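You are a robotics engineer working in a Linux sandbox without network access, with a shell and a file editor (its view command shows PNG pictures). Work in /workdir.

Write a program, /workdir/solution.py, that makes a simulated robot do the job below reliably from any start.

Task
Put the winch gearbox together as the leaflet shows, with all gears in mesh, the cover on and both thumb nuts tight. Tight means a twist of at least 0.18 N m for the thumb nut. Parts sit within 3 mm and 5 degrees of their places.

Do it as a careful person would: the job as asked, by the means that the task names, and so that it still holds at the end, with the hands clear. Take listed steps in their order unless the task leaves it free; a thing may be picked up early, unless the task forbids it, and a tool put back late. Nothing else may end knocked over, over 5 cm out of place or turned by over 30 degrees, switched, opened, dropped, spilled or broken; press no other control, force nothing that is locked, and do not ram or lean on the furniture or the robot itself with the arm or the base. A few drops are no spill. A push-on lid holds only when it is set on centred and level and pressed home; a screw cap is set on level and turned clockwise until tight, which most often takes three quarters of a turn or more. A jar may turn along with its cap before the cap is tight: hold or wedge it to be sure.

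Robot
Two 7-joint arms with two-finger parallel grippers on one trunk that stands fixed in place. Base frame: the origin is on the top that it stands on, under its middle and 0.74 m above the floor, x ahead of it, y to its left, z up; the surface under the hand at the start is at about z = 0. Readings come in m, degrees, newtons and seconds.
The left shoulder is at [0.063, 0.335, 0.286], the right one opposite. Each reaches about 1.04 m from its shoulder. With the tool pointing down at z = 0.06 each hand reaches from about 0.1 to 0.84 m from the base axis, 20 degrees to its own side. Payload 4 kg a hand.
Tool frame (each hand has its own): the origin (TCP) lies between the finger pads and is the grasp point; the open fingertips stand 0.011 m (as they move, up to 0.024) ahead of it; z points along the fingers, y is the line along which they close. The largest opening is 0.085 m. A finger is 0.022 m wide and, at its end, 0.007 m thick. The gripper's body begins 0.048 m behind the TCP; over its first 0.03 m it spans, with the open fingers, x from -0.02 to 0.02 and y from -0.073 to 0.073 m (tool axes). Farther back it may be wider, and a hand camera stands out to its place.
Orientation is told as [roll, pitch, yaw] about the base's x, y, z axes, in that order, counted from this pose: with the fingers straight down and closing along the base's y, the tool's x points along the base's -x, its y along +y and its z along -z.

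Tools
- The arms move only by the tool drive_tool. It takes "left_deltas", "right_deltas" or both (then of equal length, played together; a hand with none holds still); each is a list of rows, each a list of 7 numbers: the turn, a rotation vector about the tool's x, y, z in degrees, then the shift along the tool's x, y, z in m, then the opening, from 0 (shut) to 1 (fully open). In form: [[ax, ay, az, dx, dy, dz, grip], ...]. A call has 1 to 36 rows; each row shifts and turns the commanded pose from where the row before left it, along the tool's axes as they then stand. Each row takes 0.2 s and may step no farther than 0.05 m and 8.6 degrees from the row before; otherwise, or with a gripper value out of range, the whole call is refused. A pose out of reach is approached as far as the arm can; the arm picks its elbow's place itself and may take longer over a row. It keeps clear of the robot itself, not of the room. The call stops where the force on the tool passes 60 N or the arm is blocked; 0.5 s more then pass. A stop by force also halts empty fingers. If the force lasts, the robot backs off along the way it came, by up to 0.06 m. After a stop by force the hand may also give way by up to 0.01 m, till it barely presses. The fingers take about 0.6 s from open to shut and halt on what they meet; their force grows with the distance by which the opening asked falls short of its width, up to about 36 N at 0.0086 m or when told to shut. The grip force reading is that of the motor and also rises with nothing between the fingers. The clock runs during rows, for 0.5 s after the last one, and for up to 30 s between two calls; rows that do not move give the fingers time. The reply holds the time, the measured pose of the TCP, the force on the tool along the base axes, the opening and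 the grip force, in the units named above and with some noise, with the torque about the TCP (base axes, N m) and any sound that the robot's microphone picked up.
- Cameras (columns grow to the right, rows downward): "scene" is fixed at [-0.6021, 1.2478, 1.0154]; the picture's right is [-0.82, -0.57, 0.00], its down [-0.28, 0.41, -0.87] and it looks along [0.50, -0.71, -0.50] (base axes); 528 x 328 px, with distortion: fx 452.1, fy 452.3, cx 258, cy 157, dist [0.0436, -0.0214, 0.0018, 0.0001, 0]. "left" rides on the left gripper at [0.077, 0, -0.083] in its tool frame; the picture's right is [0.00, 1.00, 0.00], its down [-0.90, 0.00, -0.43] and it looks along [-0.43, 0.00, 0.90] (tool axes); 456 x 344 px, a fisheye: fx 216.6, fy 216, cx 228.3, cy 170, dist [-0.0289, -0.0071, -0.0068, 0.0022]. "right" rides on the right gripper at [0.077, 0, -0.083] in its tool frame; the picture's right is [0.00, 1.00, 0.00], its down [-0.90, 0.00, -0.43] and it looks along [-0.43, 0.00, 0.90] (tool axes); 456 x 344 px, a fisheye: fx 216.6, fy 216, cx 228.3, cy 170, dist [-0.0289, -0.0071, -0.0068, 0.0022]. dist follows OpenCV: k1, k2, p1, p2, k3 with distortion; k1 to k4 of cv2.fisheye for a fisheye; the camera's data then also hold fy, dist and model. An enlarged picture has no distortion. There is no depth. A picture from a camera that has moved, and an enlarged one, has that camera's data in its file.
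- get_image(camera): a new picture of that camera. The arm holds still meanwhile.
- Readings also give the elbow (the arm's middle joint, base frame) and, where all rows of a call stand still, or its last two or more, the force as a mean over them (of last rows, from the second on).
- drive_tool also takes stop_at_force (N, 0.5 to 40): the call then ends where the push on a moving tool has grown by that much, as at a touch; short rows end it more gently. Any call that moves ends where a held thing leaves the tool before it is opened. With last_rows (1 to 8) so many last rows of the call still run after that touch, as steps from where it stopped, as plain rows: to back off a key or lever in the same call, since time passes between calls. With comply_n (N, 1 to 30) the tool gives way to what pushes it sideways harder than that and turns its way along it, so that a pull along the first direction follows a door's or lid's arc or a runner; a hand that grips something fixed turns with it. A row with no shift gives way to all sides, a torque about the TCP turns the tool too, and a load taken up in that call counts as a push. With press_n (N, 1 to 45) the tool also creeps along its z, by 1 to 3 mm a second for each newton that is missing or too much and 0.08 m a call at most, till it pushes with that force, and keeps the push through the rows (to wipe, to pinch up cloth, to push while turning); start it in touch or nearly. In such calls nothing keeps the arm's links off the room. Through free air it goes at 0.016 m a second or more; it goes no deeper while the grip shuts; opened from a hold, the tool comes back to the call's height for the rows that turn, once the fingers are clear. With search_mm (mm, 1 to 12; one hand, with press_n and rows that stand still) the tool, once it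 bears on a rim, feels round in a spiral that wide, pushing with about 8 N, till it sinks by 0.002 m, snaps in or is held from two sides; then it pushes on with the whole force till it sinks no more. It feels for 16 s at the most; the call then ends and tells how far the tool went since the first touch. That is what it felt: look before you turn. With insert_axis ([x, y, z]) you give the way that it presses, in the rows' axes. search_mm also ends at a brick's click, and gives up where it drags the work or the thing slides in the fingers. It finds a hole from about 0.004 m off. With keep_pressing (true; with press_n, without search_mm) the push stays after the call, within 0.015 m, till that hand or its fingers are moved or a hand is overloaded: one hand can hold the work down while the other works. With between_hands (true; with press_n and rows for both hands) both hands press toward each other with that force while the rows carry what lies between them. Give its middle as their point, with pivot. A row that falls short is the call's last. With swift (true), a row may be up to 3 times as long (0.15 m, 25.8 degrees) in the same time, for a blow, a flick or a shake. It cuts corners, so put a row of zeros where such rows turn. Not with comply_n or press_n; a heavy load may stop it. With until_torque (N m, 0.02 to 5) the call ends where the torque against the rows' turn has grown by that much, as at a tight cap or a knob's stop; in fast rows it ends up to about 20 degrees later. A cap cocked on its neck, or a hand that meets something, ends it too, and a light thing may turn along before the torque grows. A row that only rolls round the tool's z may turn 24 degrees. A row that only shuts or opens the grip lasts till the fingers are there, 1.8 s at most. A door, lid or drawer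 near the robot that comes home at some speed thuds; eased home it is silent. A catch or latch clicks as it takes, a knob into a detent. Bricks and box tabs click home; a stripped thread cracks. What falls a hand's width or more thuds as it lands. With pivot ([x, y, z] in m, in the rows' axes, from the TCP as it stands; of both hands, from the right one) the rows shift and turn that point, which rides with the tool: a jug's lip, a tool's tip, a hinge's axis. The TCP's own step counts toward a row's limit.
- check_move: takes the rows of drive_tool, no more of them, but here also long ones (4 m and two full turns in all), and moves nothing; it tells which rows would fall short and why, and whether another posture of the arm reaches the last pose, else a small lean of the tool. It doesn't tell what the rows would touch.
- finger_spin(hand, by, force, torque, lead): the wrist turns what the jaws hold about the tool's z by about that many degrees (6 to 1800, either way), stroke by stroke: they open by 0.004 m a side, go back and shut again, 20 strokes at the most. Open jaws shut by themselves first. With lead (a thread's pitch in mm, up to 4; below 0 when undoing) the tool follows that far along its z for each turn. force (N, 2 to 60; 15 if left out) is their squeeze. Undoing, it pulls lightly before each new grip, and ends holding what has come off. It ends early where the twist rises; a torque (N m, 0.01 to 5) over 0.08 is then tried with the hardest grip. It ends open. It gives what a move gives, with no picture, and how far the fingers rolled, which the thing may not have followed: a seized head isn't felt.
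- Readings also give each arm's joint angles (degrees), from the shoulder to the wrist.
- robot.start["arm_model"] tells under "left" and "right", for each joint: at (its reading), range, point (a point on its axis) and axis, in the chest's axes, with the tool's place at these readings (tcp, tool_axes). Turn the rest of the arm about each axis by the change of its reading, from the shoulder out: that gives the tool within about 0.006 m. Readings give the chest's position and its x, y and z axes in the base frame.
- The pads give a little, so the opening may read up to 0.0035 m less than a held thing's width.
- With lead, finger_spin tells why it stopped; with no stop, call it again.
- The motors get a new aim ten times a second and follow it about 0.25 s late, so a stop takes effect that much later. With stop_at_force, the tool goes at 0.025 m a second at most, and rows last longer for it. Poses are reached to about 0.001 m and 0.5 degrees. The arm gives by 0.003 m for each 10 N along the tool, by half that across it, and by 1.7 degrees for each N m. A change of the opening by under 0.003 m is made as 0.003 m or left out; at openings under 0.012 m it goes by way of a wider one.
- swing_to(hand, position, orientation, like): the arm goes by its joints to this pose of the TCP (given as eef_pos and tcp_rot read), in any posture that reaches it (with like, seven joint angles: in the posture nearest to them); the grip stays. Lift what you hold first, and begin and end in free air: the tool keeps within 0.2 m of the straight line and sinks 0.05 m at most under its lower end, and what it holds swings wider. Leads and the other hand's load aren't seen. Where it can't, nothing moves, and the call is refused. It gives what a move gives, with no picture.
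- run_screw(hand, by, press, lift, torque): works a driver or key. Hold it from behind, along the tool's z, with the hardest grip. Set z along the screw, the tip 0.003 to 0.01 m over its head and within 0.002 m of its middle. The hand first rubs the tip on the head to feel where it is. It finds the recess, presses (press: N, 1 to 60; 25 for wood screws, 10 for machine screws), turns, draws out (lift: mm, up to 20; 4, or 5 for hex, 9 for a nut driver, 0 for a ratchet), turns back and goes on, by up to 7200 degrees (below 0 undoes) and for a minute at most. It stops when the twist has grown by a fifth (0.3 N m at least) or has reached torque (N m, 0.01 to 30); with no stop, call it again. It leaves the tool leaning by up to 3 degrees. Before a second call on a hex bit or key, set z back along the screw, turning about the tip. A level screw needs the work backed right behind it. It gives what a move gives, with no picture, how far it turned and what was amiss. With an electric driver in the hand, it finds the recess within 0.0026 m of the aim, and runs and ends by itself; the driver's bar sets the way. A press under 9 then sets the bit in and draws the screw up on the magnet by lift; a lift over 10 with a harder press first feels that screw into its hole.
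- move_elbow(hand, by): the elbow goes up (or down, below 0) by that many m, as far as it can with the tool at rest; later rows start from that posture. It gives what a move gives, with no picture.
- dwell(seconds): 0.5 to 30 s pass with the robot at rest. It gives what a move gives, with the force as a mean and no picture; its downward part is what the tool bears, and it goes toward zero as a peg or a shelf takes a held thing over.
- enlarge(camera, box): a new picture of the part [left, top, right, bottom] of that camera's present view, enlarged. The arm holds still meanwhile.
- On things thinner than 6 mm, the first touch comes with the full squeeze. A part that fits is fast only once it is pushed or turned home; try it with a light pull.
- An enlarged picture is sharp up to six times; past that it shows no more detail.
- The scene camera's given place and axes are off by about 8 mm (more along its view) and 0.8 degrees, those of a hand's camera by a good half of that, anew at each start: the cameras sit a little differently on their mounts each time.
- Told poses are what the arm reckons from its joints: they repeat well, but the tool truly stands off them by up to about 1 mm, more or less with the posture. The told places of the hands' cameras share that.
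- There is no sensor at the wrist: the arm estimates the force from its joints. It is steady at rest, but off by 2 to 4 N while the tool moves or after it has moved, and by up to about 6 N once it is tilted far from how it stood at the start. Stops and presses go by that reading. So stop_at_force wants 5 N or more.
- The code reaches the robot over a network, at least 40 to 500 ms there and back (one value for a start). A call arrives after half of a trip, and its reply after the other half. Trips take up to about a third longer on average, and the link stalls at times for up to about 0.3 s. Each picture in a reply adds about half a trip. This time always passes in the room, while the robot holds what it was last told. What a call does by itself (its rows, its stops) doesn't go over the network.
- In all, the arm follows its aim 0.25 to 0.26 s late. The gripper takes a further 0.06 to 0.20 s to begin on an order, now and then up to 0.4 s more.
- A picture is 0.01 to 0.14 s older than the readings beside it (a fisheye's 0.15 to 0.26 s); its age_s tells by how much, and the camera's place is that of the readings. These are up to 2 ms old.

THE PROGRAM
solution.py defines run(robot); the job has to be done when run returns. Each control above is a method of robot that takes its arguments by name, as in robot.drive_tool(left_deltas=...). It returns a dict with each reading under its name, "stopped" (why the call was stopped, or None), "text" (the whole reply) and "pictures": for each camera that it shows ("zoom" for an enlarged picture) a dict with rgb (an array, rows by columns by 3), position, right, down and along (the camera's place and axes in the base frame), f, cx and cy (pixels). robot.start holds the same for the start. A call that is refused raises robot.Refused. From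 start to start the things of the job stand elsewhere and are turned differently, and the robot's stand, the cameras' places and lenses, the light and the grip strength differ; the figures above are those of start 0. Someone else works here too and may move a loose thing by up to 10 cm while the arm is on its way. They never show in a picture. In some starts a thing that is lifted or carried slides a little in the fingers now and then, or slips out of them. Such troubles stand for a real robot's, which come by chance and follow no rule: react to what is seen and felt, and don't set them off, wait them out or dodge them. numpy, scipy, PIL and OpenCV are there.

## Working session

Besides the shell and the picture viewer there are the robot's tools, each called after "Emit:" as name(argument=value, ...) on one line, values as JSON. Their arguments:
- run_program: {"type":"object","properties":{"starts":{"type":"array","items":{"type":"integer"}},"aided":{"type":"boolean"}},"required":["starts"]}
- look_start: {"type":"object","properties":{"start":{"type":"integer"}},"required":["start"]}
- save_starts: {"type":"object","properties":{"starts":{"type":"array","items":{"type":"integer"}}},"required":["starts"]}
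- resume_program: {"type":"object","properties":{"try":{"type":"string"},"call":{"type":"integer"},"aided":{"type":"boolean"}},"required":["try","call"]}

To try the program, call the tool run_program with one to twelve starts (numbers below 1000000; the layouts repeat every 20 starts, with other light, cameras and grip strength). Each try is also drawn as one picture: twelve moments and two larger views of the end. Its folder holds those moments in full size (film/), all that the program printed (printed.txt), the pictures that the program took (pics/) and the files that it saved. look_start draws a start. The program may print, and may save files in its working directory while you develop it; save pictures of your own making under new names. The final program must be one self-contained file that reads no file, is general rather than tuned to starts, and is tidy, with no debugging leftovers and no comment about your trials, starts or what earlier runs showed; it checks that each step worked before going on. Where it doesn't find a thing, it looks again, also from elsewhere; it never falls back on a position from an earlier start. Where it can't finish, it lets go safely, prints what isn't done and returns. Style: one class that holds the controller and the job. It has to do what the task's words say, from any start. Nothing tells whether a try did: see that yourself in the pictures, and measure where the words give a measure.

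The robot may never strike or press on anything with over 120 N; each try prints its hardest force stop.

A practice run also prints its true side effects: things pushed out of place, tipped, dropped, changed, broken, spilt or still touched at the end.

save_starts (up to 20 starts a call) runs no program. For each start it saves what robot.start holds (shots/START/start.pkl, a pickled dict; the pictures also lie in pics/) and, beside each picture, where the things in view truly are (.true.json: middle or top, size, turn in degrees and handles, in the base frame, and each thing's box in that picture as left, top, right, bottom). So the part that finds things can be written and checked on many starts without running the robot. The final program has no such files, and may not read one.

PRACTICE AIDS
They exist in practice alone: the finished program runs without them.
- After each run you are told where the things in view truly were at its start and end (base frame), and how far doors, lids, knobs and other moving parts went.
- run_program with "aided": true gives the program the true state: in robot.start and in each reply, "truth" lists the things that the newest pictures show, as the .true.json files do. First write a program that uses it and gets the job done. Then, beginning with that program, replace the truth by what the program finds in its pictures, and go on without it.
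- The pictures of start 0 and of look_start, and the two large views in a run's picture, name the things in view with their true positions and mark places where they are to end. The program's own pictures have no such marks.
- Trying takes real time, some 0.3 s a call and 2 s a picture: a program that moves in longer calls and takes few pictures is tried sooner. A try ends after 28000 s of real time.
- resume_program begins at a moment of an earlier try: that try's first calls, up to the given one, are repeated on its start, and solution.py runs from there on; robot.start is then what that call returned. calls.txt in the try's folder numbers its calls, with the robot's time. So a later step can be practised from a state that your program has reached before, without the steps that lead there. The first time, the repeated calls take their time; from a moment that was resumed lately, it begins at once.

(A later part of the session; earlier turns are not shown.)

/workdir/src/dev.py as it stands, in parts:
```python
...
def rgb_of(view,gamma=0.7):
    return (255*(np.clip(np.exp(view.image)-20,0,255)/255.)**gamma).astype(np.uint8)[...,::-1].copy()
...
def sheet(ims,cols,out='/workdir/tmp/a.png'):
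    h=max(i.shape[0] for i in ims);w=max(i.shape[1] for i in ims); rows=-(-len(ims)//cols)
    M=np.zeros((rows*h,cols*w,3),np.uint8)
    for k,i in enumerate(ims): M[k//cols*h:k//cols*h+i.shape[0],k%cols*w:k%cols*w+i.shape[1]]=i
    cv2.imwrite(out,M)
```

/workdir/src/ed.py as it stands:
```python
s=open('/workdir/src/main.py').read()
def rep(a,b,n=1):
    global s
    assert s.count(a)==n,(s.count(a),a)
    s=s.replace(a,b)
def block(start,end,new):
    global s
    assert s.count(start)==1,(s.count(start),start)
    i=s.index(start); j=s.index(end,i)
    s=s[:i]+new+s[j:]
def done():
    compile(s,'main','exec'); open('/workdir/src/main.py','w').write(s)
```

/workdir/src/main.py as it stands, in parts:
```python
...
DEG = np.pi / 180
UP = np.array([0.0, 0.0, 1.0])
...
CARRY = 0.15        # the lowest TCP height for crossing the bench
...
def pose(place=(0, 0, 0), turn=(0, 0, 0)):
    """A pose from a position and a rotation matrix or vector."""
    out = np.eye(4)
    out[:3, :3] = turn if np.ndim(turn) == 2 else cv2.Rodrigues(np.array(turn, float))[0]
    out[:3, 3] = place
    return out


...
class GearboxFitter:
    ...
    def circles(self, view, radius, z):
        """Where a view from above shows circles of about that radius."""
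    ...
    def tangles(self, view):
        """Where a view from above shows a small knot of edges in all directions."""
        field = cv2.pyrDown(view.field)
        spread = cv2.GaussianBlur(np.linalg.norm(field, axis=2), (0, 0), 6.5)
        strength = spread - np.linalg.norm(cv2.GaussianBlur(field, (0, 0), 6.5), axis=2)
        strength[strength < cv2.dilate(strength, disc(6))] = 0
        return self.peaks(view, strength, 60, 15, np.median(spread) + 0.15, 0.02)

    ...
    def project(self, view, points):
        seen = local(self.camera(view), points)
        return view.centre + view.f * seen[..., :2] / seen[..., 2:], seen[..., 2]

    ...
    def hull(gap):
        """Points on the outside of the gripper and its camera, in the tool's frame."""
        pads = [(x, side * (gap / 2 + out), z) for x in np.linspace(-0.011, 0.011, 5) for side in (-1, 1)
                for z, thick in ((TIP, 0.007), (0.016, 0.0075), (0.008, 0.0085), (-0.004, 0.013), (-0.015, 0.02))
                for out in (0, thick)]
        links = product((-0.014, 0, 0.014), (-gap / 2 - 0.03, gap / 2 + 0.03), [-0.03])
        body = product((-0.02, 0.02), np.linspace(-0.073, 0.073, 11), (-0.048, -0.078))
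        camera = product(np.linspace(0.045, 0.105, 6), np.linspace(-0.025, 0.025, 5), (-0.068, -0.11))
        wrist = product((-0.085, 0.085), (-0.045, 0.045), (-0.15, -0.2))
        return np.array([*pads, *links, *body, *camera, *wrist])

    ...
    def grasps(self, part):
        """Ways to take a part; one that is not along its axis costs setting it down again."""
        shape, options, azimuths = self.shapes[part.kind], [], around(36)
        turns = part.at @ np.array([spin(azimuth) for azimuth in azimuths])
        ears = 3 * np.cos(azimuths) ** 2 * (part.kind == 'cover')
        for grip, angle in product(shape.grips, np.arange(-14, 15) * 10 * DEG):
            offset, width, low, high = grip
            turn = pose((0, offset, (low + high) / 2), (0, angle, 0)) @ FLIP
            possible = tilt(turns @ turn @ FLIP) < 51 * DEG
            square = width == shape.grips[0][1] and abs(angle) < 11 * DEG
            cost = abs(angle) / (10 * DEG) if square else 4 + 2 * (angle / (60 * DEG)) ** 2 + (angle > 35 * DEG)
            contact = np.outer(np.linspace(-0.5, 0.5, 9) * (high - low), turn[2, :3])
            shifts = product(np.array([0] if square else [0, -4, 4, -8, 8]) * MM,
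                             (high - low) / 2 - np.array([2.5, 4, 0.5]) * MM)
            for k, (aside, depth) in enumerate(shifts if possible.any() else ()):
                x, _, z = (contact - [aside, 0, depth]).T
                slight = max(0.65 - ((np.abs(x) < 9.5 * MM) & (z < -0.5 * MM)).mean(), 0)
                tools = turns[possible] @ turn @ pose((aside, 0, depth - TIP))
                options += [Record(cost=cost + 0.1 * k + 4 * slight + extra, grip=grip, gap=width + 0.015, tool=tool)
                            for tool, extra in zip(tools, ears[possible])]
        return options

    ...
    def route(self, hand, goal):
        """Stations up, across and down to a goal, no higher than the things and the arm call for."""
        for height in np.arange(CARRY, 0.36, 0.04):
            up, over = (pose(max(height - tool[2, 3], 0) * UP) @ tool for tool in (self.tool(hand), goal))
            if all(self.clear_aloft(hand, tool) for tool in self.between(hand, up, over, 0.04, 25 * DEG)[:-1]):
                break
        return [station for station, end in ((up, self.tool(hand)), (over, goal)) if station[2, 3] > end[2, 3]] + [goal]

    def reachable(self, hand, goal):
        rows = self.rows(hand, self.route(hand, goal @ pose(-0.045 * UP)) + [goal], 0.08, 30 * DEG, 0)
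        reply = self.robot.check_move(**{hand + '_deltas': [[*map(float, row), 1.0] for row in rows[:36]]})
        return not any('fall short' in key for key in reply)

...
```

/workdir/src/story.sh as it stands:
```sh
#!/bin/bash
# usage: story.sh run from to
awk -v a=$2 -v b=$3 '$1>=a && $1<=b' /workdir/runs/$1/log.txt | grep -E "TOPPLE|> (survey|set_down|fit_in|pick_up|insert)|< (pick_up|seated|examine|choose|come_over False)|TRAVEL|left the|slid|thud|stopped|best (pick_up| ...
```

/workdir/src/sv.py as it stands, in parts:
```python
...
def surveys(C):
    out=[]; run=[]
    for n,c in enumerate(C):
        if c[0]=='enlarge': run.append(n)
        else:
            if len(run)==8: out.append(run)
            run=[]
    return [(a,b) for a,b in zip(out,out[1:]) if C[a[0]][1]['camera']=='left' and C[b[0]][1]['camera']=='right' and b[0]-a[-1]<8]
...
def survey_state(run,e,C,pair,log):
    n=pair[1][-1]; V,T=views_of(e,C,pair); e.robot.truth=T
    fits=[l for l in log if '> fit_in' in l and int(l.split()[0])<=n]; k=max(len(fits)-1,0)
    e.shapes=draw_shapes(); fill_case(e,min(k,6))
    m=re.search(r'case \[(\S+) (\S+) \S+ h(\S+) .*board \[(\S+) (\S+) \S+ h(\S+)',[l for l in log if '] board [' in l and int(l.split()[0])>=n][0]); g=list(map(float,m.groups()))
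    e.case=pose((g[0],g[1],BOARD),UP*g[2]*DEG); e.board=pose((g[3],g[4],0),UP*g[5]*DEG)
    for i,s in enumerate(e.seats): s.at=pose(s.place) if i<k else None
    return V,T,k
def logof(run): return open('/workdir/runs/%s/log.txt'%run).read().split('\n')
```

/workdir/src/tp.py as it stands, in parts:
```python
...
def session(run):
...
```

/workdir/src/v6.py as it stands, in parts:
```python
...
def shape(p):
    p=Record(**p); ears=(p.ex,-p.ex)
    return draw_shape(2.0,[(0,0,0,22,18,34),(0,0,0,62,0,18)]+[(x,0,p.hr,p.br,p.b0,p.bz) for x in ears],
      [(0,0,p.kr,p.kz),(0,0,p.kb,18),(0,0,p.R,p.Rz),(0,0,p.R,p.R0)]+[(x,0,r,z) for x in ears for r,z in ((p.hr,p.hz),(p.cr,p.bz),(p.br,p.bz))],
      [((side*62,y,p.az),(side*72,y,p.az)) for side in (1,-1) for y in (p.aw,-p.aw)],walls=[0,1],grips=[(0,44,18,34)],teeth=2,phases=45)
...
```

```bash
cd /workdir; awk '$1>=204 && $1<=210 || $1>=290 && $1<=297' runs/024_start87/log.txt | cut -c1-260; grep -m1 "] board" runs/024_start87/log.txt; cd src; python3 - <<'EOF'
from tp import *
e,C,view=session('024_start87')
ims=[]
for n in (202,204,207,293):
    if C[n][0]=='enlarge':
        v=view(n); im=rgb_of(v); ims.append(cv2.resize(im,None,fx=420/im.shape[0],fy=420/im.shape[0]))
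sheet(ims,2)
EOF
```

```text
 204  407.9 1670   best examine planet [0.3139 -0.1094 0.0517 h20.3 t0.6] s0.50 TRUE d[-0.2, -1.3, 11.2] dyaw 0.3 tilt 180
 204  407.9 1671   best examine planet [0.3139 -0.1094 0.0517 h20.3 t0.6] s0.50 TRUE d[-0.2, -1.3, 11.2] dyaw 0.3 tilt 180
 204  407.9 1671   best examine planet [0.3138 -0.1093 0.0677 az20.3 t0.6] s0.71 TRUE d[-0.2, -1.4, 0.2] dyaw 5.3 tilt 180
 204  407.9 1674   best examine planet [0.3139 -0.1094 0.0517 h20.3 t0.6] s0.50 TRUE d[-0.2, -1.3, 11.2] dyaw 0.3 tilt 180
 204  407.9 1674   best examine planet [0.3139 -0.1094 0.0517 h20.3 t0.6] s0.50 TRUE d[-0.2, -1.3, 11.2] dyaw 0.3 tilt 180
 204  407.9 1675   best examine planet [0.3138 -0.1093 0.0677 az20.3 t0.6] s0.71 TRUE d[-0.2, -1.4, 0.2] dyaw 5.4 tilt 180
 204  407.9 1676   best examine planet [0.3138 -0.1093 0.0677 az-3.7 t0.6] s0.71 TRUE d[-0.2, -1.4, 0.2] dyaw -7.3 tilt 180
 204  407.9 1676   best examine planet [0.3138 -0.1093 0.0677 az-3.7 t0.5] s0.71 TRUE d[-0.2, -1.4, 0.2] dyaw -3.2 tilt 180
 204  407.9 1677   best examine planet [0.3139 -0.1094 0.0517 h-3.7 t0.7] s0.50 TRUE d[-0.2, -1.3, 11.2] dyaw 0.3 tilt 180
 204  407.9 1679   best examine sun [0.3120 -0.1105 0.0390 h-0.6 t4.1] s0.20 TRUE d[116.8, -127.9, 26.5] dyaw -8.6 tilt 0
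 204  407.9 1680   best examine sun [0.2930 -0.1390 0.0586 h23.5 t107.8] s0.27 TRUE d[107.4, -149.5, 28.5] dyaw -14.5 tilt 0
 204  407.9 1680   best examine sun [0.2932 -0.1399 0.0594 h27.7 t115.3] s0.30 TRUE d[106.6, -150.1, 27.6] dyaw -10.3 tilt 0
 204  407.9 1681   best examine sun [0.3054 -0.1306 0.0537 h-131.2 t71.9] s0.29 TRUE d[98.9, -155.9, 31.9] dyaw 10.8 tilt 0
 204  407.9 1682   best examine nut [0.3106 -0.1108 0.0618 h-1.5 t31.6] s0.31 TRUE d[109.0, 80.2, 48.2] dyaw -91.5 tilt 0
 204  407.9 1682   best examine nut [0.3115 -0.1075 0.0615 h-5.0 t23.7] s0.33 TRUE d[109.5, 81.4, 48.4] dyaw -95.0 tilt 0
 204  407.9 1683   best examine nut [0.3172 -0.1074 0.0776 az-1.7 t15.9] s0.27 TRUE d[110.3, 80.7, 50.4] dyaw 142.9 tilt 0
 204  407.9 1684   best examine nut [0.3122 -0.1098 0.0662 az-0.1 t18.3] s0.35 TRUE d[107.1, 76.8, 39.0] dyaw -96.0 tilt 0
 204  407.9 1684   best examine nut [0.3122 -0.1098 0.0660 az-0.1 t18.8] s0.35 TRUE d[107.1, 76.8, 38.9] dyaw -94.8 tilt 0
 204  407.9 1684   best examine nut [0.3123 -0.1137 0.0532 h0.6 t17.9] s0.30 TRUE d[106.8, 77.6, 40.3] dyaw -89.4 tilt 0
 204  407.9 1684  < examine True
 204  407.9 1684  > pick_up right planet[0.3138 -0.1093 0.0677 az20.3 t0.6] s0.71
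 204  407.9 1684   > choose right <4320> planet[0.3138 -0.1093 0.0677 az20.3 t0.6] s0.71
 205  407.9 1750   < choose opt c16.0 [0.3176 -0.1085 0.0767 az10.1 t40.1]
 207  434.8 1768   best pick_up planet [0.3144 -0.1090 0.0679 az20.7 t0.6] s0.51 TRUE d[0.4, -1.2, 0.4] dyaw 5.8 tilt 180
 208  438.2 1788   - drive_ r 14 {'stop_at_force': 8} [0.3284, -0.1055, 0.0893] F [1.0, 0.4, 5.3] gap 0.0559 0.0 stopped in row 10 (right hand): the force on the tool changed by as much as was asked; the commanded pose now lies on the row's line, as far along 
 208  438.2 1788   > let_go right 0.0558
 210  441.8 1822  < pick_up False
 290  666.5 2654   best examine planet [0.3161 -0.1079 0.0515 h-3.8 t0.4] s0.53 TRUE d[2.1, 0.2, 11.0] dyaw 0.2 tilt 180
 290  666.5 2655   best examine planet [0.3161 -0.1079 0.0515 h-3.8 t0.4] s0.53 TRUE d[2.1, 0.2, 11.0] dyaw 0.2 tilt 180
 290  666.5 2655   best examine planet [0.3161 -0.1078 0.0674 az-3.7 t0.4] s0.73 TRUE d[2.0, 0.2, -0.1] dyaw 6.2 tilt 180
 290  666.5 2655  < examine True
 290  666.5 2655  > pick_up left planet[0.3161 -0.1078 0.0674 az-3.7 t0.4] s0.73
 290  666.5 2655   > choose left <4320> planet[0.3161 -0.1078 0.0674 az-3.7 t0.4] s0.73
 291  666.5 2675   < choose opt c15.0 [0.3260 -0.1005 0.0739 az36.3 t40.4]
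 293  676.8 2688   best pick_up planet [0.3160 -0.1070 0.0676 az-3.6 t0.4] s0.43 TRUE d[2.0, 1.0, 0.1] dyaw 6.3 tilt 180
 294  681.0 2720   - drive_ l 14 {'stop_at_force': 8} [0.3253, -0.1015, 0.0738] F [-1.5, -1.6, 2.7] gap 0.0556 0.2  
 295  686.8 2849   - drive_ l 1  [0.3279, -0.1036, 0.0751] F [1.4, -6.3, 1.6] gap 0.0489 23.8  
 295  686.8 2849   > let_go left 0.0558
 297  691.5 2894  < pick_up False
  43   85.5  387  case [0.3413 -0.1014 0.0120 h-0.0 t0.0] board [0.3137 -0.1016 0.0000 h-0.3 t0.0]
```

View /workdir/tmp/a.png

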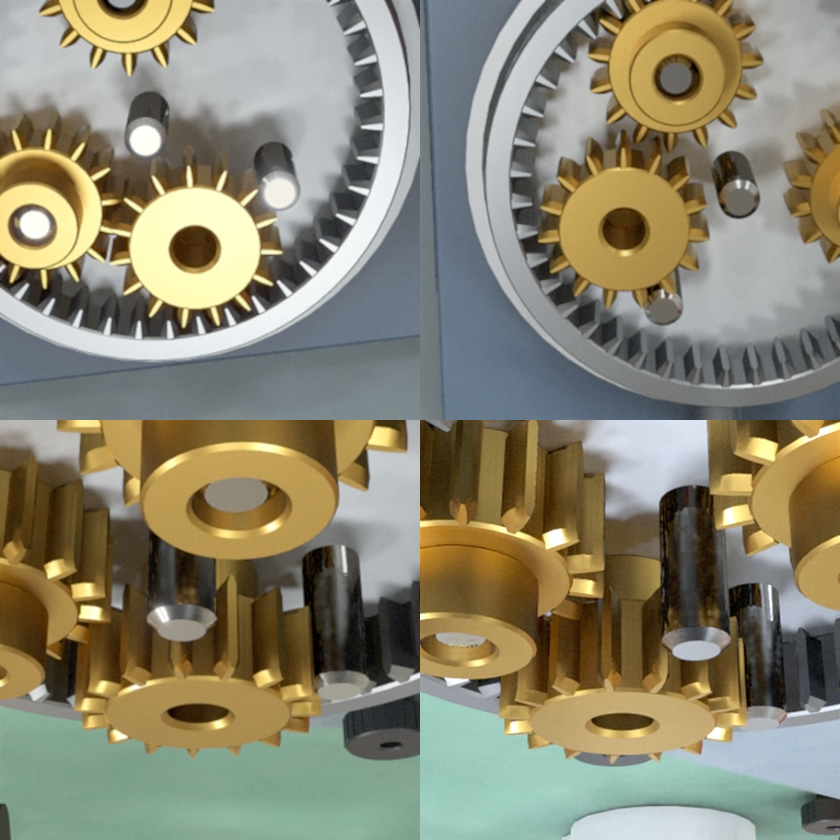

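```bash
cd /workdir/runs; for r in 015* 016* 017* 018* 019* 020* 021* 024*; do n=${r##*start}; echo "$r L$((n%20)) fits=$(grep -c '> fit_in' $r/log.txt) surveys=$(grep -c '> survey' $r/log.txt) setdown=$(grep -c '> set_down' $r/log.txt) pickfail=$(grep -c '< pick_up False' $r/log.txt) slips=$(grep -cE 'left the|slid' $r/log.txt) calls=$(tail -1 $r/log.txt | awk '{print $1}') $(grep -hE 'Stopped|time limit|Error' $r/printed.txt | cut -c1-90)"; done
```

```text
015_start20 L0 fits= surveys= setdown= pickfail= slips= calls= 
015_start21 L1 fits= surveys= setdown= pickfail= slips= calls= 
015_start22 L2 fits= surveys= setdown= pickfail= slips= calls= 
015_start23 L3 fits= surveys= setdown= pickfail= slips= calls= 
015_start24 L4 fits= surveys= setdown= pickfail= slips= calls= 
015_start25 L5 fits= surveys= setdown= pickfail= slips= calls= 
015_start26 L6 fits= surveys= setdown= pickfail= slips= calls= 
015_start27 L7 fits= surveys= setdown= pickfail= slips= calls= 
015_start28 L8 fits= surveys= setdown= pickfail= slips= calls= 
015_start29 L9 fits= surveys= setdown= pickfail= slips= calls= 
015_start30 L10 fits= surveys= setdown= pickfail= slips= calls= 
015_start31 L11 fits= surveys= setdown= pickfail= slips= calls= 
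016_start32 L12 fits= surveys= setdown= pickfail= slips= calls= 
016_start33 L13 fits= surveys= setdown= pickfail= slips= calls= 
016_start34 L14 fits= surveys= setdown= pickfail= slips= calls= 
016_start35 L15 fits= surveys= setdown= pickfail= slips= calls= 
016_start36 L16 fits= surveys= setdown= pickfail= slips= calls= 
016_start37 L17 fits= surveys= setdown= pickfail= slips= calls= 
016_start39 L19 fits= surveys= setdown= pickfail= slips= calls= 
017_start20 L0 fits=0 surveys=0 setdown=0 pickfail=0 slips=0 calls=3 Stopped: row 1 steps farther than a row can; nothing moved. Not done: ring gear, planet ge
017_start21 L1 fits=0 surveys=0 setdown=0 pickfail=0 slips=0 calls=3 Stopped: row 1 steps farther than a row can; nothing moved. Not done: ring gear, planet ge
017_start22 L2 fits=0 surveys=0 setdown=0 pickfail=0 slips=0 calls=3 Stopped: row 1 steps farther than a row can; nothing moved. Not done: ring gear, planet ge
017_start29 L9 fits=0 surveys=0 setdown=0 pickfail=0 slips=0 calls=3 Stopped: row 1 steps farther than a row can; nothing moved. Not done: ring gear, planet ge
018_start21 L1 fits=8 surveys=1 setdown=7 pickfail=1 slips=2 calls=916 
018_start29 L9 fits=8 surveys=2 setdown=3 pickfail=2 slips=2 calls=514 
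019_start40 L0 fits=8 surveys=2 setdown=2 pickfail=1 slips=0 calls=444 
019_start42 L2 fits=8 surveys=0 setdown=3 pickfail=0 slips=0 calls=389 
019_start43 L3 fits=8 surveys=1 setdown=3 pickfail=1 slips=0 calls=438 
019_start46 L6 fits=7 surveys=1 setdown=1 pickfail=1 slips=1 calls=383 Stopped: the thumb nut 1 did not come tight. Not done: thumb nut 1, thumb nut 2.
019_start48 L8 fits=7 surveys=6 setdown=1 pickfail=4 slips=5 calls=507 Stopped: the thumb nut 1 did not come tight. Not done: thumb nut 1, thumb nut 2.
019_start50 L10 fits=6 surveys=5 setdown=1 pickfail=1 slips=0 calls=349 Stopped: no cover was found. Not done: cover, thumb nut 1, thumb nut 2.
019_start51 L11 fits=1 surveys=5 setdown=0 pickfail=10 slips=4 calls=256 Stopped: the ring gear could not be put in. Not done: ring gear, planet gear 1, planet gea
019_start55 L15 fits=8 surveys=2 setdown=1 pickfail=2 slips=1 calls=413 
019_start56 L16 fits=8 surveys=1 setdown=3 pickfail=1 slips=0 calls=431 
019_start57 L17 fits=8 surveys=0 setdown=3 pickfail=0 slips=0 calls=390 
019_start58 L18 fits=8 surveys=1 setdown=7 pickfail=1 slips=0 calls=549 
019_start59 L19 fits=1 surveys=12 setdown=0 pickfail=12 slips=11 calls=413 Stopped: the ring gear could not be put in. Not done: ring gear, planet gear 1, planet gea
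020_start51 L11 fits=1 surveys=0 setdown=0 pickfail=0 slips=0 calls=68 Stopped: dev stop. Not done: ring gear, planet gear 1, planet gear 2, planet gear 3, sun g
020_start58 L18 fits=1 surveys=0 setdown=0 pickfail=0 slips=0 calls=66 Stopped: dev stop. Not done: ring gear, planet gear 1, planet gear 2, planet gear 3, sun g
020_start59 L19 fits=1 surveys=0 setdown=0 pickfail=0 slips=0 calls=67 Stopped: dev stop. Not done: ring gear, planet gear 1, planet gear 2, planet gear 3, sun g
021_start59 L19 fits=8 surveys=0 setdown=2 pickfail=0 slips=0 calls=400 
021_start61 L1 fits=8 surveys=4 setdown=0 pickfail=4 slips=3 calls=502 
021_start64 L4 fits=8 surveys=1 setdown=1 pickfail=1 slips=1 calls=414 
021_start65 L5 fits=4 surveys=5 setdown=2 pickfail=2 slips=2 calls=378 Stopped: there is no free place to set a part down. Not done: planet gear 3, sun gear, cov
021_start66 L6 fits=8 surveys=0 setdown=1 pickfail=1 slips=0 calls=412 
021_start67 L7 fits=8 surveys=3 setdown=1 pickfail=3 slips=3 calls=476 
021_start68 L8 fits=8 surveys=0 setdown=2 pickfail=0 slips=0 calls=404 
021_start69 L9 fits=8 surveys=5 setdown=2 pickfail=4 slips=3 calls=554 
021_start72 L12 fits=8 surveys=2 setdown=1 pickfail=1 slips=1 calls=456 
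021_start73 L13 fits=8 surveys=0 setdown=1 pickfail=0 slips=0 calls=392 
021_start74 L14 fits=8 surveys=0 setdown=2 pickfail=0 slips=0 calls=404 
021_start78 L18 fits=8 surveys=3 setdown=5 pickfail=2 slips=2 calls=533 
024_start81 L1 fits=8 surveys=10 setdown=8 pickfail=3 slips=5 calls=828 
024_start83 L3 fits=8 surveys=3 setdown=1 pickfail=0 slips=0 calls=482 
024_start85 L5 fits=8 surveys=3 setdown=3 pickfail=4 slips=0 calls=562 
024_start86 L6 fits=8 surveys=14 setdown=7 pickfail=2 slips=0 calls=1074 Stopped: no thumb nut 2 was found. Not done: thumb nut 2.
024_start87 L7 fits=4 surveys=5 setdown=0 pickfail=12 slips=1 calls=378 Stopped: the planet gear 3 could not be put in. Not done: planet gear 3, sun gear, cover, 
024_start90 L10 fits=4 surveys=4 setdown=0 pickfail=0 slips=0 calls=261 Stopped: no planet gear 3 was found. Not done: planet gear 3, sun gear, cover, thumb nut 1
024_start91 L11 fits=8 surveys=5 setdown=2 pickfail=1 slips=0 calls=590 
024_start93 L13 fits=8 surveys=7 setdown=0 pickfail=2 slips=1 calls=709 
024_start95 L15 fits=8 surveys=8 setdown=1 pickfail=4 slips=2 calls=677 Stopped: no thumb nut 2 was found. Not done: thumb nut 2.
024_start96 L16 fits=5 surveys=3 setdown=2 pickfail=4 slips=2 calls=323 Stopped: there is no free place to set a part down. Not done: sun gear, cover, thumb nut 1
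024_start97 L17 fits=8 surveys=4 setdown=3 pickfail=0 slips=0 calls=613 
024_start98 L18 fits=5 surveys=6 setdown=3 pickfail=0 slips=0 calls=614 Stopped: no sun gear was found. Not done: sun gear, cover, thumb nut 1, thumb nut 2.grep: 015_start20/log.txt: No such file or directory
grep: 015_start20/log.txt: No such file or directory
grep: 015_start20/log.txt: No such file or directory
grep: 015_start20/log.txt: No such file or directory
grep: 015_start20/log.txt: No such file or directory
tail: cannot open '015_start20/log.txt' for reading: No such file or directory
grep: 015_start21/log.txt: No such file or directory
grep: 015_start21/log.txt: No such file or directory
grep: 015_start21/log.txt: No such file or directory
grep: 015_start21/log.txt: No such file or directory
grep: 015_start21/log.txt: No such file or directory
tail: cannot open '015_start21/log.txt' for reading: No such file or directory
grep: 015_start22/log.txt: No such file or directory
grep: 015_start22/log.txt: No such file or directory
grep: 015_start22/log.txt: No such file or directory
grep: 015_start22/log.txt: No such file or directory
grep: 015_start22/log.txt: No such file or directory
tail: cannot open '015_start22/log.txt' for reading: No such file or directory
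grep: 015_start23/log.txt: No such file or directory
grep: 015_start23/log.txt: No such file or directory
grep: 015_start23/log.txt: No such file or directory
grep: 015_start23/log.txt: No such file or directory
grep: 015_start23/log.txt: No such file or directory
tail: cannot open '015_start23/log.txt' for reading: No such file or directory
grep: 015_start24/log.txt: No such file or directory
grep: 015_start24/log.txt: No such file or directory
grep: 015_start24/log.txt: No such file or directory
grep: 015_start24/log.txt: No such file or directory
grep: 015_start24/log.txt: No such file or directory
tail: cannot open '015_start24/log.txt' for reading: No such file or directory
grep: 015_start25/log.txt: No such file or directory
grep: 015_start25/log.txt: No such file or directory
grep: 015_start25/log.txt: No such file or directory
grep: 015_start25/log.txt: No such file or directory
grep: 015_start25/log.txt: No such file or directory
tail: cannot open '015_start25/log.txt' for reading: No such file or directory
grep: 015_start26/log.txt: No such file or directory
grep: 015_start26/log.txt: No such file or directory
grep: 015_start26/log.txt: No such file or directory
grep: 015_start26/log.txt: No such file or directory
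grep: 015_start26/log.txt: No such file or directory
tail: cannot open '015_start26/log.txt' for reading: No such file or directory
grep: 015_start27/log.txt: No such file or directory
grep: 015_start27/log.txt: No such file or directory
grep: 015_start27/log.txt: No such file or directory
grep: 015_start27/log.txt: No such file or directory
grep: 015_start27/log.txt: No such file or directory
tail: cannot open '015_start27/log.txt' for reading: No such file or directory
grep: 015_start28/log.txt: No such file or directory
grep: 015_start28/log.txt: No such file or directory
grep: 015_start28/log.txt: No such file or directory
grep: 015_start28/log.txt: No such file or directory
grep: 015_start28/log.txt: No such file or directory
tail: cannot open '015_start28/log.txt' for reading: No such file or directory
grep: 015_start29/log.txt: No such file or directory
grep: 015_start29/log.txt: No such file or directory
grep: 015_start29/log.txt: No such file or directory
grep: 015_start29/log.txt: No such file or directory
grep: 015_start29/log.txt: No such file or directory
tail: cannot open '015_start29/log.txt' for reading: No such file or directory
grep: 015_start30/log.txt: No such file or directory
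grep: 015_start30/log.txt: No such file or directory
grep: 015_start30/log.txt: No such file or directory
grep: 015_start30/log.txt: No such file or directory
grep: 015_start30/log.txt: No such file or directory
tail: cannot open '015_start30/log.txt' for reading: No such file or directory
grep: 015_start31/log.txt: No such file or directory
grep: 015_start31/log.txt: No such file or directory
grep: 015_start31/log.txt: No such file or directory
grep: 015_start31/log.txt: No such file or directory
grep: 015_start31/log.txt: No such file or directory
tail: cannot open '015_start31/log.txt' for reading: No such file or directory
grep: 016_start32/log.txt: No such file or directory
grep: 016_start32/log.txt: No such file or directory
grep: 016_start32/log.txt: No such file or directory
grep: 016_start32/log.txt: No such file or directory
grep: 016_start32/log.txt: No such file or directory
tail: cannot open '016_start32/log.txt' for reading: No such file or directory
grep: 016_start33/log.txt: No such file or directory
grep: 016_start33/log.txt: No such file or directory
grep: 016_start33/log.txt: No such file or directory
grep: 016_start33/log.txt: No such file or directory
grep: 016_start33/log.txt: No such file or directory
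tail: cannot open '016_start33/log.txt' for reading: No such file or directory
grep: 016_start34/log.txt: No such file or directory
grep: 016_start34/log.txt: No such file or directory
grep: 016_start34/log.txt: No such file or directory
grep: 016_start34/log.txt: No such file or directory
grep: 016_start34/log.txt: No such file or directory
tail: cannot open '016_start34/log.txt' for reading: No such file or directory
grep: 016_start35/log.txt: No such file or directory
grep: 016_start35/log.txt: No such file or directory
grep: 016_start35/log.txt: No such file or directory
grep: 016_start35/log.txt: No such file or directory
grep: 016_start35/log.txt: No such file or directory
tail: cannot open '016_start35/log.txt' for reading: No such file or directory
grep: 016_start36/log.txt: No such file or directory
grep: 016_start36/log.txt: No such file or directory
grep: 016_start36/log.txt: No such file or directory
grep: 016_start36/log.txt: No such file or directory
grep: 016_start36/log.txt: No such file or directory
tail: cannot open '016_start36/log.txt' for reading: No such file or directory
grep: 016_start37/log.txt: No such file or directory
grep: 016_start37/log.txt: No such file or directory
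grep: 016_start37/log.txt: No such file or directory
grep: 016_start37/log.txt: No such file or directory
grep: 016_start37/log.txt: No such file or directory
tail: cannot open '016_start37/log.txt' for reading: No such file or directory
grep: 016_start39/log.txt: No such file or directory
grep: 016_start39/log.txt: No such file or directory
grep: 016_start39/log.txt: No such file or directory
grep: 016_start39/log.txt: No such file or directory
grep: 016_start39/log.txt: No such file or directory
tail: cannot open '016_start39/log.txt' for reading: No such file or directory
```

```bash
cd /workdir/src; ./story.sh 024_start96 0 2000 190 | tail -60
```

```text
103 > insert planet gear 2
104 < choose opt c0.0 [0.2744 -0.1200 0.0807 az-75.9 t0.3]
106 best in_hand planet [0.2748 -0.1200 0.1000 h34.4 t0.4] s0.73 TRUE d[-0.1, 0.0, 0.5] dyaw -0.6 tilt 0
109 best in_hand planet [0.2749 -0.1215 0.0706 h34.4 t0.2] s0.72 TRUE d[-0.1, 0.5, 1.1] dyaw -0.6 tilt 1
116 < seated True
116 > fit_in planet gear 3
121 < examine True
121 > pick_up right planet[0.2631 0.1994 0.0120 h24.2 t0.0] s0.81
122 < choose opt c5.6 [0.2611 0.1924 0.0541 az74.2 t30.0]
124 best pick_up planet [0.2631 0.1989 0.0123 h24.1 t0.0] s0.85 TRUE d[-0.9, 0.9, -0.2] dyaw 0.1 tilt 0
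127 - drive_ r 12  [0.2607, 0.192, 0.149] F [1.0, 1.5, 1.6] gap 0.0 34.0 stopped in row 12 (right hand): the held thing left the tool
127 > survey
149 < pick_up False
153 < examine True
153 > pick_up right planet[0.2608 0.1992 0.0120 h-4.3 t0.0] s0.81
154 < choose opt c0.0 [0.2608 0.1992 0.0535 az65.7 t0.0]
156 best pick_up planet [0.2602 0.1988 0.0121 h-4.3 t0.0] s0.85 TRUE d[-0.8, 0.8, -0.4] dyaw -0.3 tilt 0
159 - drive_ r 13  [0.2597, 0.2002, 0.0968] F [-0.3, 1.8, 1.3] gap 0.0 34.4 stopped in row 7 (right hand): the held thing left the tool
159 > survey
180 < pick_up False
184 < examine False
189 < examine False
192 TRAVEL FAILED left [0.2711 -0.3527 0.2300 az-121.9 t0.0] at [0.2760 -0.3265 0.2296 az-118.2 t0.3] [72.0, 70.0, -10.0, 1.0, 10.0, 109.0, 46.0]
195 TRAVEL FAILED left [0.3002 -0.3432 0.2300 az-21.9 t0.0] at [0.2829 -0.3287 0.2288 az-84.4 t0.9] [71.0, 70.0, -17.0, 1.0, 16.0, 108.0, 13.0]
196 < examine False
200 < examine False
200 > survey planet
225 < examine False
229 < examine False
234 < examine True
234 > pick_up left planet[0.2587 0.1979 0.0120 h20.8 t0.0] s0.81
235 < choose opt c1.0 [0.2614 0.1957 0.0532 az-39.2 t10.0]
237 best pick_up planet [0.2586 0.1987 0.0124 h20.6 t0.0] s0.81 TRUE d[-0.4, -0.3, -0.1] dyaw -0.4 tilt 0
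241 best in_hand planet [0.2582 0.1989 0.1047 h18.9 t0.5] s0.73 TRUE d[-0.7, -0.2, 1.2] dyaw -0.1 tilt 0
241 < pick_up True
241 > insert planet gear 3
242 < choose opt c0.0 [0.2773 -0.1753 0.0843 az49.4 t9.5]
244 best in_hand planet [0.2733 -0.1778 0.1009 h107.0 t0.0] s0.72 TRUE d[-1.7, -0.7, 0.4] dyaw 0.0 tilt 0
247 best in_hand planet [0.2742 -0.1795 0.0713 h107.0 t0.0] s0.71 TRUE d[-1.8, -0.5, 0.8] dyaw -0.0 tilt 0
254 < seated True
254 > fit_in sun gear
259 < examine True
259 > pick_up right sun[0.0911 -0.2222 0.0000 h39.7 t0.0] s0.78
260 < choose opt c5.1 [0.0979 -0.2106 0.0368 az59.7 t30.0]
262 best pick_up sun [0.0906 -0.2228 0.0001 h39.5 t0.0] s0.79 TRUE d[-1.4, 1.2, -0.4] dyaw -0.5 tilt 0
266 < pick_up False
270 < examine True
270 > pick_up right sun[0.0894 -0.2240 0.0000 h-9.3 t0.0] s0.77
271 < choose opt c5.1 [0.0960 -0.2123 0.0368 az60.7 t30.0]
273 best pick_up sun [0.0896 -0.2248 0.0004 h-8.5 t0.0] s0.75 TRUE d[-1.4, 1.2, -0.1] dyaw 0.5 tilt 0
277 < pick_up False
282 < examine True
282 > pick_up left sun[0.0860 -0.2274 0.0000 h11.5 t0.0] s0.73
283 < choose opt c4.5 [0.0926 -0.2191 0.0389 az-128.5 t20.0]
285 best pick_up sun [0.0872 -0.2277 0.0002 h11.9 t0.0] s0.82 TRUE d[0.2, -0.7, -0.3] dyaw -0.1 tilt 0
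289 best in_hand sun [0.0870 -0.2294 0.0589 h4.7 t0.2] s0.75 TRUE d[-0.0, -0.4, 1.4] dyaw -0.3 tilt 0
289 < pick_up True
289 > set_down
304 > set_down
320 - drive_ l 36 {'stop_at_force': 6} [0.0931, -0.2216, 0.0421] F [1.0, 1.0, 3.4] gap 0.0183 42.4 stopped in row 17 (left hand): the force on the tool changed by as much as was asked
```

```bash
cd /workdir; awk '$1>=259 && $1<=323' runs/024_start96/log.txt | grep -v "best examine" | cut -c1-330 | awk '!s[substr($0,20,60)]++' | head -60; cd src; python3 - <<'EOF'
from tp import *
e,C,view=session('024_start96')
for n in list(range(260,267))+list(range(283,291)):
    name,kw,r=C[n]
    if name=='drive_tool':
        h='left' if 'left_deltas' in kw else 'right'
        print(n,h,len(kw[h+'_deltas']),r[h+'_eef_pos'],r[h+'_tcp_rot'],r[h+'_wrist_force'],r[h+'_finger_gap'],r[h+'_joint angles'],r[h+'_elbow'])
    elif name=='check_move': print(n,r['text'][:300])
print(e.shoulder)
EOF
```

```text
 259  575.5 2448  < examine True
 259  575.5 2448  > pick_up right sun[0.0911 -0.2222 0.0000 h39.7 t0.0] s0.78
 259  575.5 2449   > choose right <6480> sun[0.0911 -0.2222 0.0000 h39.7 t0.0] s0.78
 260  575.5 2456   < choose opt c5.1 [0.0979 -0.2106 0.0368 az59.7 t30.0]
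 262  582.6 2472   best pick_up sun [0.0906 -0.2228 0.0001 h39.5 t0.0] s0.79 TRUE d[-1.4, 1.2, -0.4] dyaw -0.5 tilt 0
 263  586.6 2482   - drive_ r 14 {'stop_at_force': 8} [0.0976, -0.2119, 0.0366] F [1.7, 2.3, 2.5] gap 0.0341 0.1  
 264  587.7 2486   - drive_ r 1  [0.0981, -0.2111, 0.0379] F [1.7, 4.3, 4.6] gap 0.0245 42.6  
 264  587.7 2486   > let_go right 0.0338
 266  592.5 2500  < pick_up False
 266  592.5 2500  > examine right sun[0.0911 -0.2222 0.0000 h39.7 t0.0] s0.78
 270  599.9 2528  > pick_up right sun[0.0894 -0.2240 0.0000 h-9.3 t0.0] s0.77
 270  599.9 2529   > choose right <10584> sun[0.0894 -0.2240 0.0000 h-9.3 t0.0] s0.77
 271  599.9 2535   < choose opt c5.1 [0.0960 -0.2123 0.0368 az60.7 t30.0]
 273  606.7 2548   best pick_up sun [0.0896 -0.2248 0.0004 h-8.5 t0.0] s0.75 TRUE d[-1.4, 1.2, -0.1] dyaw 0.5 tilt 0
 274  610.7 2560   - drive_ r 14 {'stop_at_force': 8} [0.096, -0.2133, 0.0368] F [1.6, 1.9, 1.0] gap 0.0341 0.0  
 275  612.0 2566   - drive_ r 1  [0.0962, -0.2131, 0.0372] F [-0.1, 2.9, 1.3] gap 0.0248 43.4  
 278  620.7 2590  > examine left sun[0.0894 -0.2240 0.0000 h-9.3 t0.0] s0.77
 282  630.6 2618  > pick_up left sun[0.0860 -0.2274 0.0000 h11.5 t0.0] s0.73
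 282  630.6 2618   > choose left <10584> sun[0.0860 -0.2274 0.0000 h11.5 t0.0] s0.73
 283  630.6 2626   < choose opt c4.5 [0.0926 -0.2191 0.0389 az-128.5 t20.0]
 285  638.1 2640   best pick_up sun [0.0872 -0.2277 0.0002 h11.9 t0.0] s0.82 TRUE d[0.2, -0.7, -0.3] dyaw -0.1 tilt 0
 286  642.0 2650   - drive_ l 14 {'stop_at_force': 8} [0.0937, -0.2211, 0.0388] F [1.0, 0.1, 3.5] gap 0.0335 0.1  
 287  643.2 2654   - drive_ l 1  [0.0944, -0.222, 0.0419] F [1.6, 0.6, 7.4] gap 0.0183 43.0  
 288  645.5 2666   - drive_ l 14  [0.0937, -0.2199, 0.0997] F [0.6, -0.6, 0.6] gap 0.0183 42.1 left hand out of reach, approached as far as the arm can: row 8 (row 8: the arm would meet the other arm; short by 0.004 m and 0.0 degrees) 
 289  645.5 2669   best in_hand sun [0.0870 -0.2294 0.0589 h4.7 t0.2] s0.75 TRUE d[-0.0, -0.4, 1.4] dyaw -0.3 tilt 0
 289  645.5 2669   hold [-3.  -0.7 42.3] lean [-0. 20.] h 133.1
 289  645.5 2669  < pick_up True
 289  645.5 2669  > set_down
 289  645.5 2669   > choose left <1152>
 290  645.5 2674    - check_move: left hand would fall short: row 1 (row 1: the arm would meet the other arm; short by 0.05 m and 0.0 degrees; another posture of the arm reaches the last pose)
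 298  645.5 2688    - check_move: left hand would fall short: row 1, 2 (row 1: the arm would meet the other arm; short by 0.05 m and 0.0 degrees; another posture of the arm reaches the last pose)
 304  645.5 2700 > clear_hands
 320  660.5 2752  - drive_ l 36 {'stop_at_force': 6} [0.0931, -0.2216, 0.0421] F [1.0, 1.0, 3.4] gap 0.0183 42.4 stopped in row 17 (left hand): the force on the tool changed by as much as was asked; the commanded pose now lies on the row's line, as far along as the tool got 
 320  660.5 2752  > let_go left 0.0308
 323  671.4 2783 END real 2783 s cpu 183 s mem 236 MB {'drive_tool': 2005, 'swing_to': 43, 'enlarge': 364, 'check_move': 118}
260 every row is in reach
261 right 18 [0.1087, -0.1905, 0.0754] [-0.1, -30.0, -120.1] [2.2, 1.7, 3.0] 0.0341 [50.3, 32.9, -19.4, 133.0, 7.7, 45.8, -16.5] [0.2089, -0.1591, 0.64]
263 right 14 [0.0976, -0.2119, 0.0366] [-0.1, -29.9, -120.1] [1.7, 2.3, 2.5] 0.0341 [52.8, 39.3, -16.4, 138.3, 10.8, 34.0, -19.1] [0.2249, -0.122, 0.6119]
264 right 1 [0.0981, -0.2111, 0.0379] [0.0, -29.8, -120.1] [1.7, 4.3, 4.6] 0.0245 [52.8, 39.0, -16.5, 138.2, 10.7, 34.2, -19.2] [0.2241, -0.1239, 0.614]
265 right 1 [0.0982, -0.2111, 0.0379] [-0.1, -29.9, -120.1] [1.4, 3.2, 0.8] 0.0341 [52.7, 39.1, -16.6, 138.1, 10.7, 34.3, -19.1] [0.2241, -0.123, 0.6138]
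266 right 13 [0.1035, -0.2023, 0.1489] [-0.1, -29.9, -120.1] [0.3, 0.7, -1.2] 0.0341 [46.2, 19.4, -23.0, 131.0, 2.7, 60.6, -12.1] [0.159, -0.2349, 0.6841]
283 every row is in reach
284 left 19 [0.1031, -0.2063, 0.0814] [0.1, 20.0, 51.7] [-0.3, 1.0, 2.1] 0.0335 [63.3, 41.1, -20.0, 100.5, -5.3, 27.6, 55.5] [0.1887, 0.0868, 0.605]
286 left 14 [0.0937, -0.2211, 0.0388] [0.1, 20.0, 51.7] [1.0, 0.1, 3.5] 0.0335 [65.8, 46.7, -19.0, 99.2, -4.4, 23.0, 54.7] [0.19, 0.0551, 0.576]
287 left 1 [0.0944, -0.222, 0.0419] [-0.2, 20.1, 51.7] [1.6, 0.6, 7.4] 0.0183 [65.7, 46.3, -19.0, 99.2, -4.4, 23.0, 54.6] [0.19, 0.056, 0.578]
288 left 14 [0.0937, -0.2199, 0.0997] [0.1, 19.9, 51.7] [0.6, -0.6, 0.6] 0.0183 [65.1, 40.1, -19.8, 97.4, -4.6, 31.1, 52.9] [0.1779, 0.088, 0.6091]
290 left hand would fall short: row 1 (row 1: the arm would meet the other arm; short by 0.05 m and 0.0 degrees; another posture of the arm reaches the last pose)
{'left': array([0.062 , 0.335 , 0.2857]), 'right': array([ 0.0649, -0.3274,  0.2857])}
```

```bash
cd /workdir/src; python3 - <<'EOF'
from ed import *
rep("""                for out in (0, thick)]""","""                for out in (-0.005, 0, thick)]""")
rep("np.arange(-14, 15) * 10 * DEG","np.arange(-17, 19) * 10 * DEG")
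rep("""        rows = self.rows(hand, self.route(hand, goal @ pose(-0.045 * UP)) + [goal], 0.08, 30 * DEG, 0)
""","""        \"\"\"Whether the arm can get to a pose, and straight up from there.\"\"\"
        lifted = pose(max(CARRY - goal[2, 3], 0) * UP) @ goal
        rows = self.rows(hand, self.route(hand, goal @ pose(-0.045 * UP)) + [goal, lifted], 0.08, 30 * DEG, 0)
""")
done()
EOF
./story.sh 024_start98 0 2000 150 | awk '/TOPPLE sun/{p=1} p' | head -50; grep -E "loose" ../runs/024_start98/log.txt | tail -22 | cut -c1-170;  grep -E "loose" ../runs/024_start86/log.txt | tail -22 | cut -c1-170
```

```text
247 TOPPLE sun over case [0.3143 -0.1887 0.1099 h41.2 t86.0]
249 > survey
275 < examine False
280 < examine False
284 < examine False
288 < examine False
292 < examine False
297 < examine False
301 < examine False
306 < examine False
310 < examine False
310 > survey sun
335 < examine False
339 < examine False
343 < examine False
347 < examine False
352 < examine False
357 < examine False
362 < examine False
366 < examine False
370 < examine False
375 < examine False
380 < examine False
385 < examine False
390 < examine True
396 < examine False
400 < examine True
405 < examine False
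405 > survey sun
430 < examine False
434 < examine False
439 < examine False
444 < examine False
449 < examine False
453 < examine False
458 < examine False
464 < examine False
469 < examine False
474 < examine False
479 < examine False
483 < examine False
488 < examine True
493 < examine False
497 < examine True
501 < examine False
501 > survey sun
527 < examine False
531 < examine False
535 < examine False
540 < examine False
 523 1680.2 6119   loose sun[0.5233 -0.0241 0.0092 h5.0 t75.1] s0.19 TRUE d[201.4, 198.5, -48.3] dyaw -5.0 tilt 112
 523 1680.2 6119   loose sun[0.1076 -0.3505 0.0017 h22.9 t33.7] s0.19 TRUE d[-200.9, -122.6, -48.1] dyaw 12.9 tilt 112
 523 1680.2 6119   loose sun[0.3083 -0.1606 0.0645 az-56.6 t54.8] s0.18 TRUE d[-2.1, 82.9, -4.2] dyaw 8.6 tilt 112
 523 1680.2 6119   loose sun[0.3027 -0.1343 0.0543 h21.1 t79.2] s0.18 TRUE d[-9.8, 111.9, -4.1] dyaw 11.1 tilt 112
 523 1680.2 6119   loose sun[0.2995 -0.2684 0.0544 h23.1 t77.5] s0.17 TRUE d[-14.9, -48.6, -3.7] dyaw 13.1 tilt 112
 614 2056.0 7248   loose cover[0.2749 -0.4317 0.0133 h82.4 t0.5] s0.86 TRUE d[-0.0, 0.5, 1.2] dyaw -0.6 tilt 0
 614 2056.0 7248   loose nut[0.0887 -0.4339 0.0000 h0.0 t3.9] s0.89 TRUE d[-0.8, 0.3, -0.5] dyaw 77.0 tilt 0
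 614 2056.0 7248   loose nut[0.0958 -0.1615 -0.0000 h-0.0 t6.3] s0.76 TRUE d[2.6, 0.5, -0.6] dyaw -136.0 tilt 180
 614 2056.0 7248   loose sun[0.0397 0.1459 0.0195 az-173.4 t57.4] s0.42 TRUE d[-262.9, 378.8, -48.8] dyaw 12.4 tilt 112
 614 2056.0 7248   loose sun[0.3985 0.1556 0.0314 h14.0 t103.3] s0.41 TRUE d[71.4, 389.2, -32.7] dyaw 4.0 tilt 112
 614 2056.0 7248   loose sun[0.1339 0.2605 0.0197 h-10.8 t116.2] s0.38 TRUE d[-168.3, 490.8, -47.3] dyaw 9.2 tilt 112
 614 2056.0 7248   loose sun[0.1390 0.2816 0.0196 h3.6 t116.1] s0.35 TRUE d[-163.3, 511.7, -47.3] dyaw -6.4 tilt 112
 614 2056.0 7248   loose sun[0.2715 0.2364 0.0091 h-7.9 t76.9] s0.32 TRUE d[-55.6, 468.3, -48.8] dyaw 12.1 tilt 112
 614 2056.0 7248   loose sun[0.2479 0.3211 0.0096 h24.0 t77.2] s0.32 TRUE d[-67.5, 567.2, -48.5] dyaw 14.0 tilt 112
 614 2056.0 7248   loose nut[0.1367 0.2392 0.0009 h-1.1 t32.2] s0.28 TRUE d[44.4, 404.8, -0.8] dyaw -137.1 tilt 180
 614 2056.0 7248   loose sun[0.3820 -0.5439 0.0214 h15.6 t82.8] s0.25 TRUE d[81.4, -310.1, -37.9] dyaw 5.6 tilt 112
 614 2056.0 7248   loose sun[0.1242 -0.3687 0.0093 h-3.5 t74.3] s0.23 TRUE d[-202.6, -137.7, -48.0] dyaw -13.5 tilt 112
 614 2056.0 7248   loose sun[0.5245 -0.0247 0.0093 h0.6 t75.7] s0.19 TRUE d[202.4, 198.0, -48.4] dyaw -9.4 tilt 112
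 614 2056.0 7248   loose sun[0.3767 0.1583 0.0136 h1.5 t31.0] s0.19 TRUE d[69.5, 392.7, -35.8] dyaw -8.5 tilt 112
 614 2056.0 7248   loose sun[0.3017 -0.1343 0.0542 h22.2 t79.7] s0.18 TRUE d[-10.7, 111.9, -4.3] dyaw 12.2 tilt 112
 614 2056.0 7248   loose sun[0.2986 -0.2677 0.0544 h24.3 t79.7] s0.17 TRUE d[-15.8, -48.0, -4.2] dyaw 14.3 tilt 112
 614 2056.0 7248   loose sun[0.1039 -0.3572 0.0017 h13.1 t29.0] s0.16 TRUE d[-203.9, -126.3, -47.5] dyaw 3.1 tilt 112
 976 2722.2 11773   loose nut[0.4079 -0.1126 0.0558 h-0.9 t112.2] s0.19 TRUE d[100.8, -119.6, -31.0] dyaw 108.1 tilt 180
 976 2722.2 11773   loose nut[0.5963 -0.1841 0.0009 h0.0 t28.0] s0.19 TRUE d[286.7, -181.8, -76.5] dyaw 109.0 tilt 180
 976 2722.2 11773   loose nut[0.5680 -0.1822 0.0052 h-2.5 t69.2] s0.17 TRUE d[260.5, -175.2, -76.2] dyaw 106.5 tilt 180
 976 2722.2 11773   loose nut[0.4071 0.0942 0.0502 h-0.8 t77.5] s0.16 TRUE d[72.4, 17.5, -31.2] dyaw 105.2 tilt 0
 976 2722.2 11773   loose nut[0.2739 0.0963 0.0502 h1.9 t72.5] s0.15 TRUE d[-75.2, 19.5, -30.5] dyaw 107.9 tilt 0
1074 3050.6 12649   loose nut[0.3396 0.1409 0.0172 h-4.7 t65.7] s0.67 TRUE d[-3.3, 57.1, -62.8] dyaw 101.3 tilt 0
1074 3050.6 12649   loose nut[0.0322 -0.1575 0.0108 az167.5 t57.2] s0.53 TRUE d[-268.5, -157.6, -77.2] dyaw 120.3 tilt 180
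1074 3050.6 12649   loose nut[0.4646 -0.5500 -0.0000 h0.0 t2.1] s0.51 TRUE d[157.9, -549.9, -76.5] dyaw 109.0 tilt 180
1074 3050.6 12649   loose nut[0.3182 0.4218 0.0053 h9.2 t72.3] s0.41 TRUE d[-24.5, 351.9, -75.4] dyaw 115.2 tilt 0
1074 3050.6 12649   loose nut[0.1880 0.4391 0.0053 h-5.8 t77.2] s0.38 TRUE d[-152.0, 369.1, -76.0] dyaw 100.2 tilt 0
1074 3050.6 12649   loose nut[0.0313 -0.4046 0.0108 az-167.5 t57.1] s0.35 TRUE d[-269.4, -404.5, -77.3] dyaw 97.5 tilt 180
1074 3050.6 12649   loose nut[0.2153 0.4886 0.0052 h-4.6 t71.3] s0.34 TRUE d[-133.7, 412.9, -75.4] dyaw 101.4 tilt 0
1074 3050.6 12649   loose nut[0.0707 0.0103 0.0051 h0.3 t71.8] s0.33 TRUE d[-242.6, 6.9, -76.5] dyaw 109.3 tilt 180
1074 3050.6 12649   loose nut[0.3019 -0.0166 0.0449 h0.4 t14.5] s0.27 TRUE d[-5.7, -18.3, -31.8] dyaw 109.4 tilt 180
1074 3050.6 12649   loose nut[0.5828 -0.1819 0.0052 h-5.3 t69.1] s0.27 TRUE d[282.7, -180.5, -76.1] dyaw 103.7 tilt 180
1074 3050.6 12649   loose nut[0.3046 0.0170 0.0601 az-0.1 t4.7] s0.27 TRUE d[-2.8, 17.5, -31.4] dyaw -170.6 tilt 180
1074 3050.6 12649   loose nut[0.1974 0.4740 0.0107 h15.2 t112.4] s0.27 TRUE d[-137.9, 395.4, -75.1] dyaw 121.2 tilt 0
1074 3050.6 12649   loose nut[0.3380 0.0567 0.0460 h0.6 t25.3] s0.25 TRUE d[-3.4, -17.2, -30.2] dyaw 106.6 tilt 0
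1074 3050.6 12649   loose nut[0.2903 -0.1109 0.0558 h0.5 t109.1] s0.21 TRUE d[-16.6, -117.9, -30.7] dyaw 109.5 tilt 180
1074 3050.6 12649   loose nut[0.4118 -0.1112 0.0558 h-0.9 t109.2] s0.19 TRUE d[104.7, -118.3, -30.7] dyaw 108.1 tilt 180
1074 3050.6 12649   loose nut[0.2850 0.1100 0.0557 h-0.8 t108.6] s0.16 TRUE d[-56.9, 40.1, -29.7] dyaw 105.2 tilt 0
1074 3050.6 12649   loose nut[0.4074 0.0934 0.0502 h-0.8 t77.5] s0.16 TRUE d[72.8, 16.7, -31.2] dyaw 105.2 tilt 0
```

```bash
cd /workdir/src; cat > b3.py <<'EOF'
from sv import *
ims=[]
for run,centre in (('024_start98',(0.314,-0.233,0.061)),('024_start86',(0.307,0,0.084))):
    e,C,view=session(run); S=surveys(C)
    for i in (-2,-1):
        V,T,k=survey_state(run,e,C,S[i],logof(run))
        print(run,[ (t['name'],t['centre'],t['tilt']) for t in T if np.linalg.norm(np.subtract(t['centre'],centre))<0.02])
        for v in V:
            x,y=e.project(v,np.array(centre))[0].astype(int)
            spots=e.tangles(v)+e.circles(v,0.0137,0.025); px=[e.project(v,s)[0] for s in spots]
            im=rgb_of(v).copy()
            for p in px: cv2.circle(im,tuple(p.astype(int)),2,(255,0,255),-1)
            im=im[max(y-110,0):y+110,max(x-110,0):x+110]
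            if im.size: ims.append(cv2.resize(im,(330,330),interpolation=cv2.INTER_CUBIC))
sheet(ims,4)
EOF
python3 b3.py
```

```text
024_start98 [('sun gear', [0.314, -0.233, 0.061], 112)]
024_start98 [('sun gear', [0.314, -0.233, 0.061], 112)]
024_start86 [('thumb nut', [0.307, 0.0, 0.084], 180)]
024_start86 [('thumb nut', [0.307, 0.0, 0.084], 180)]
```

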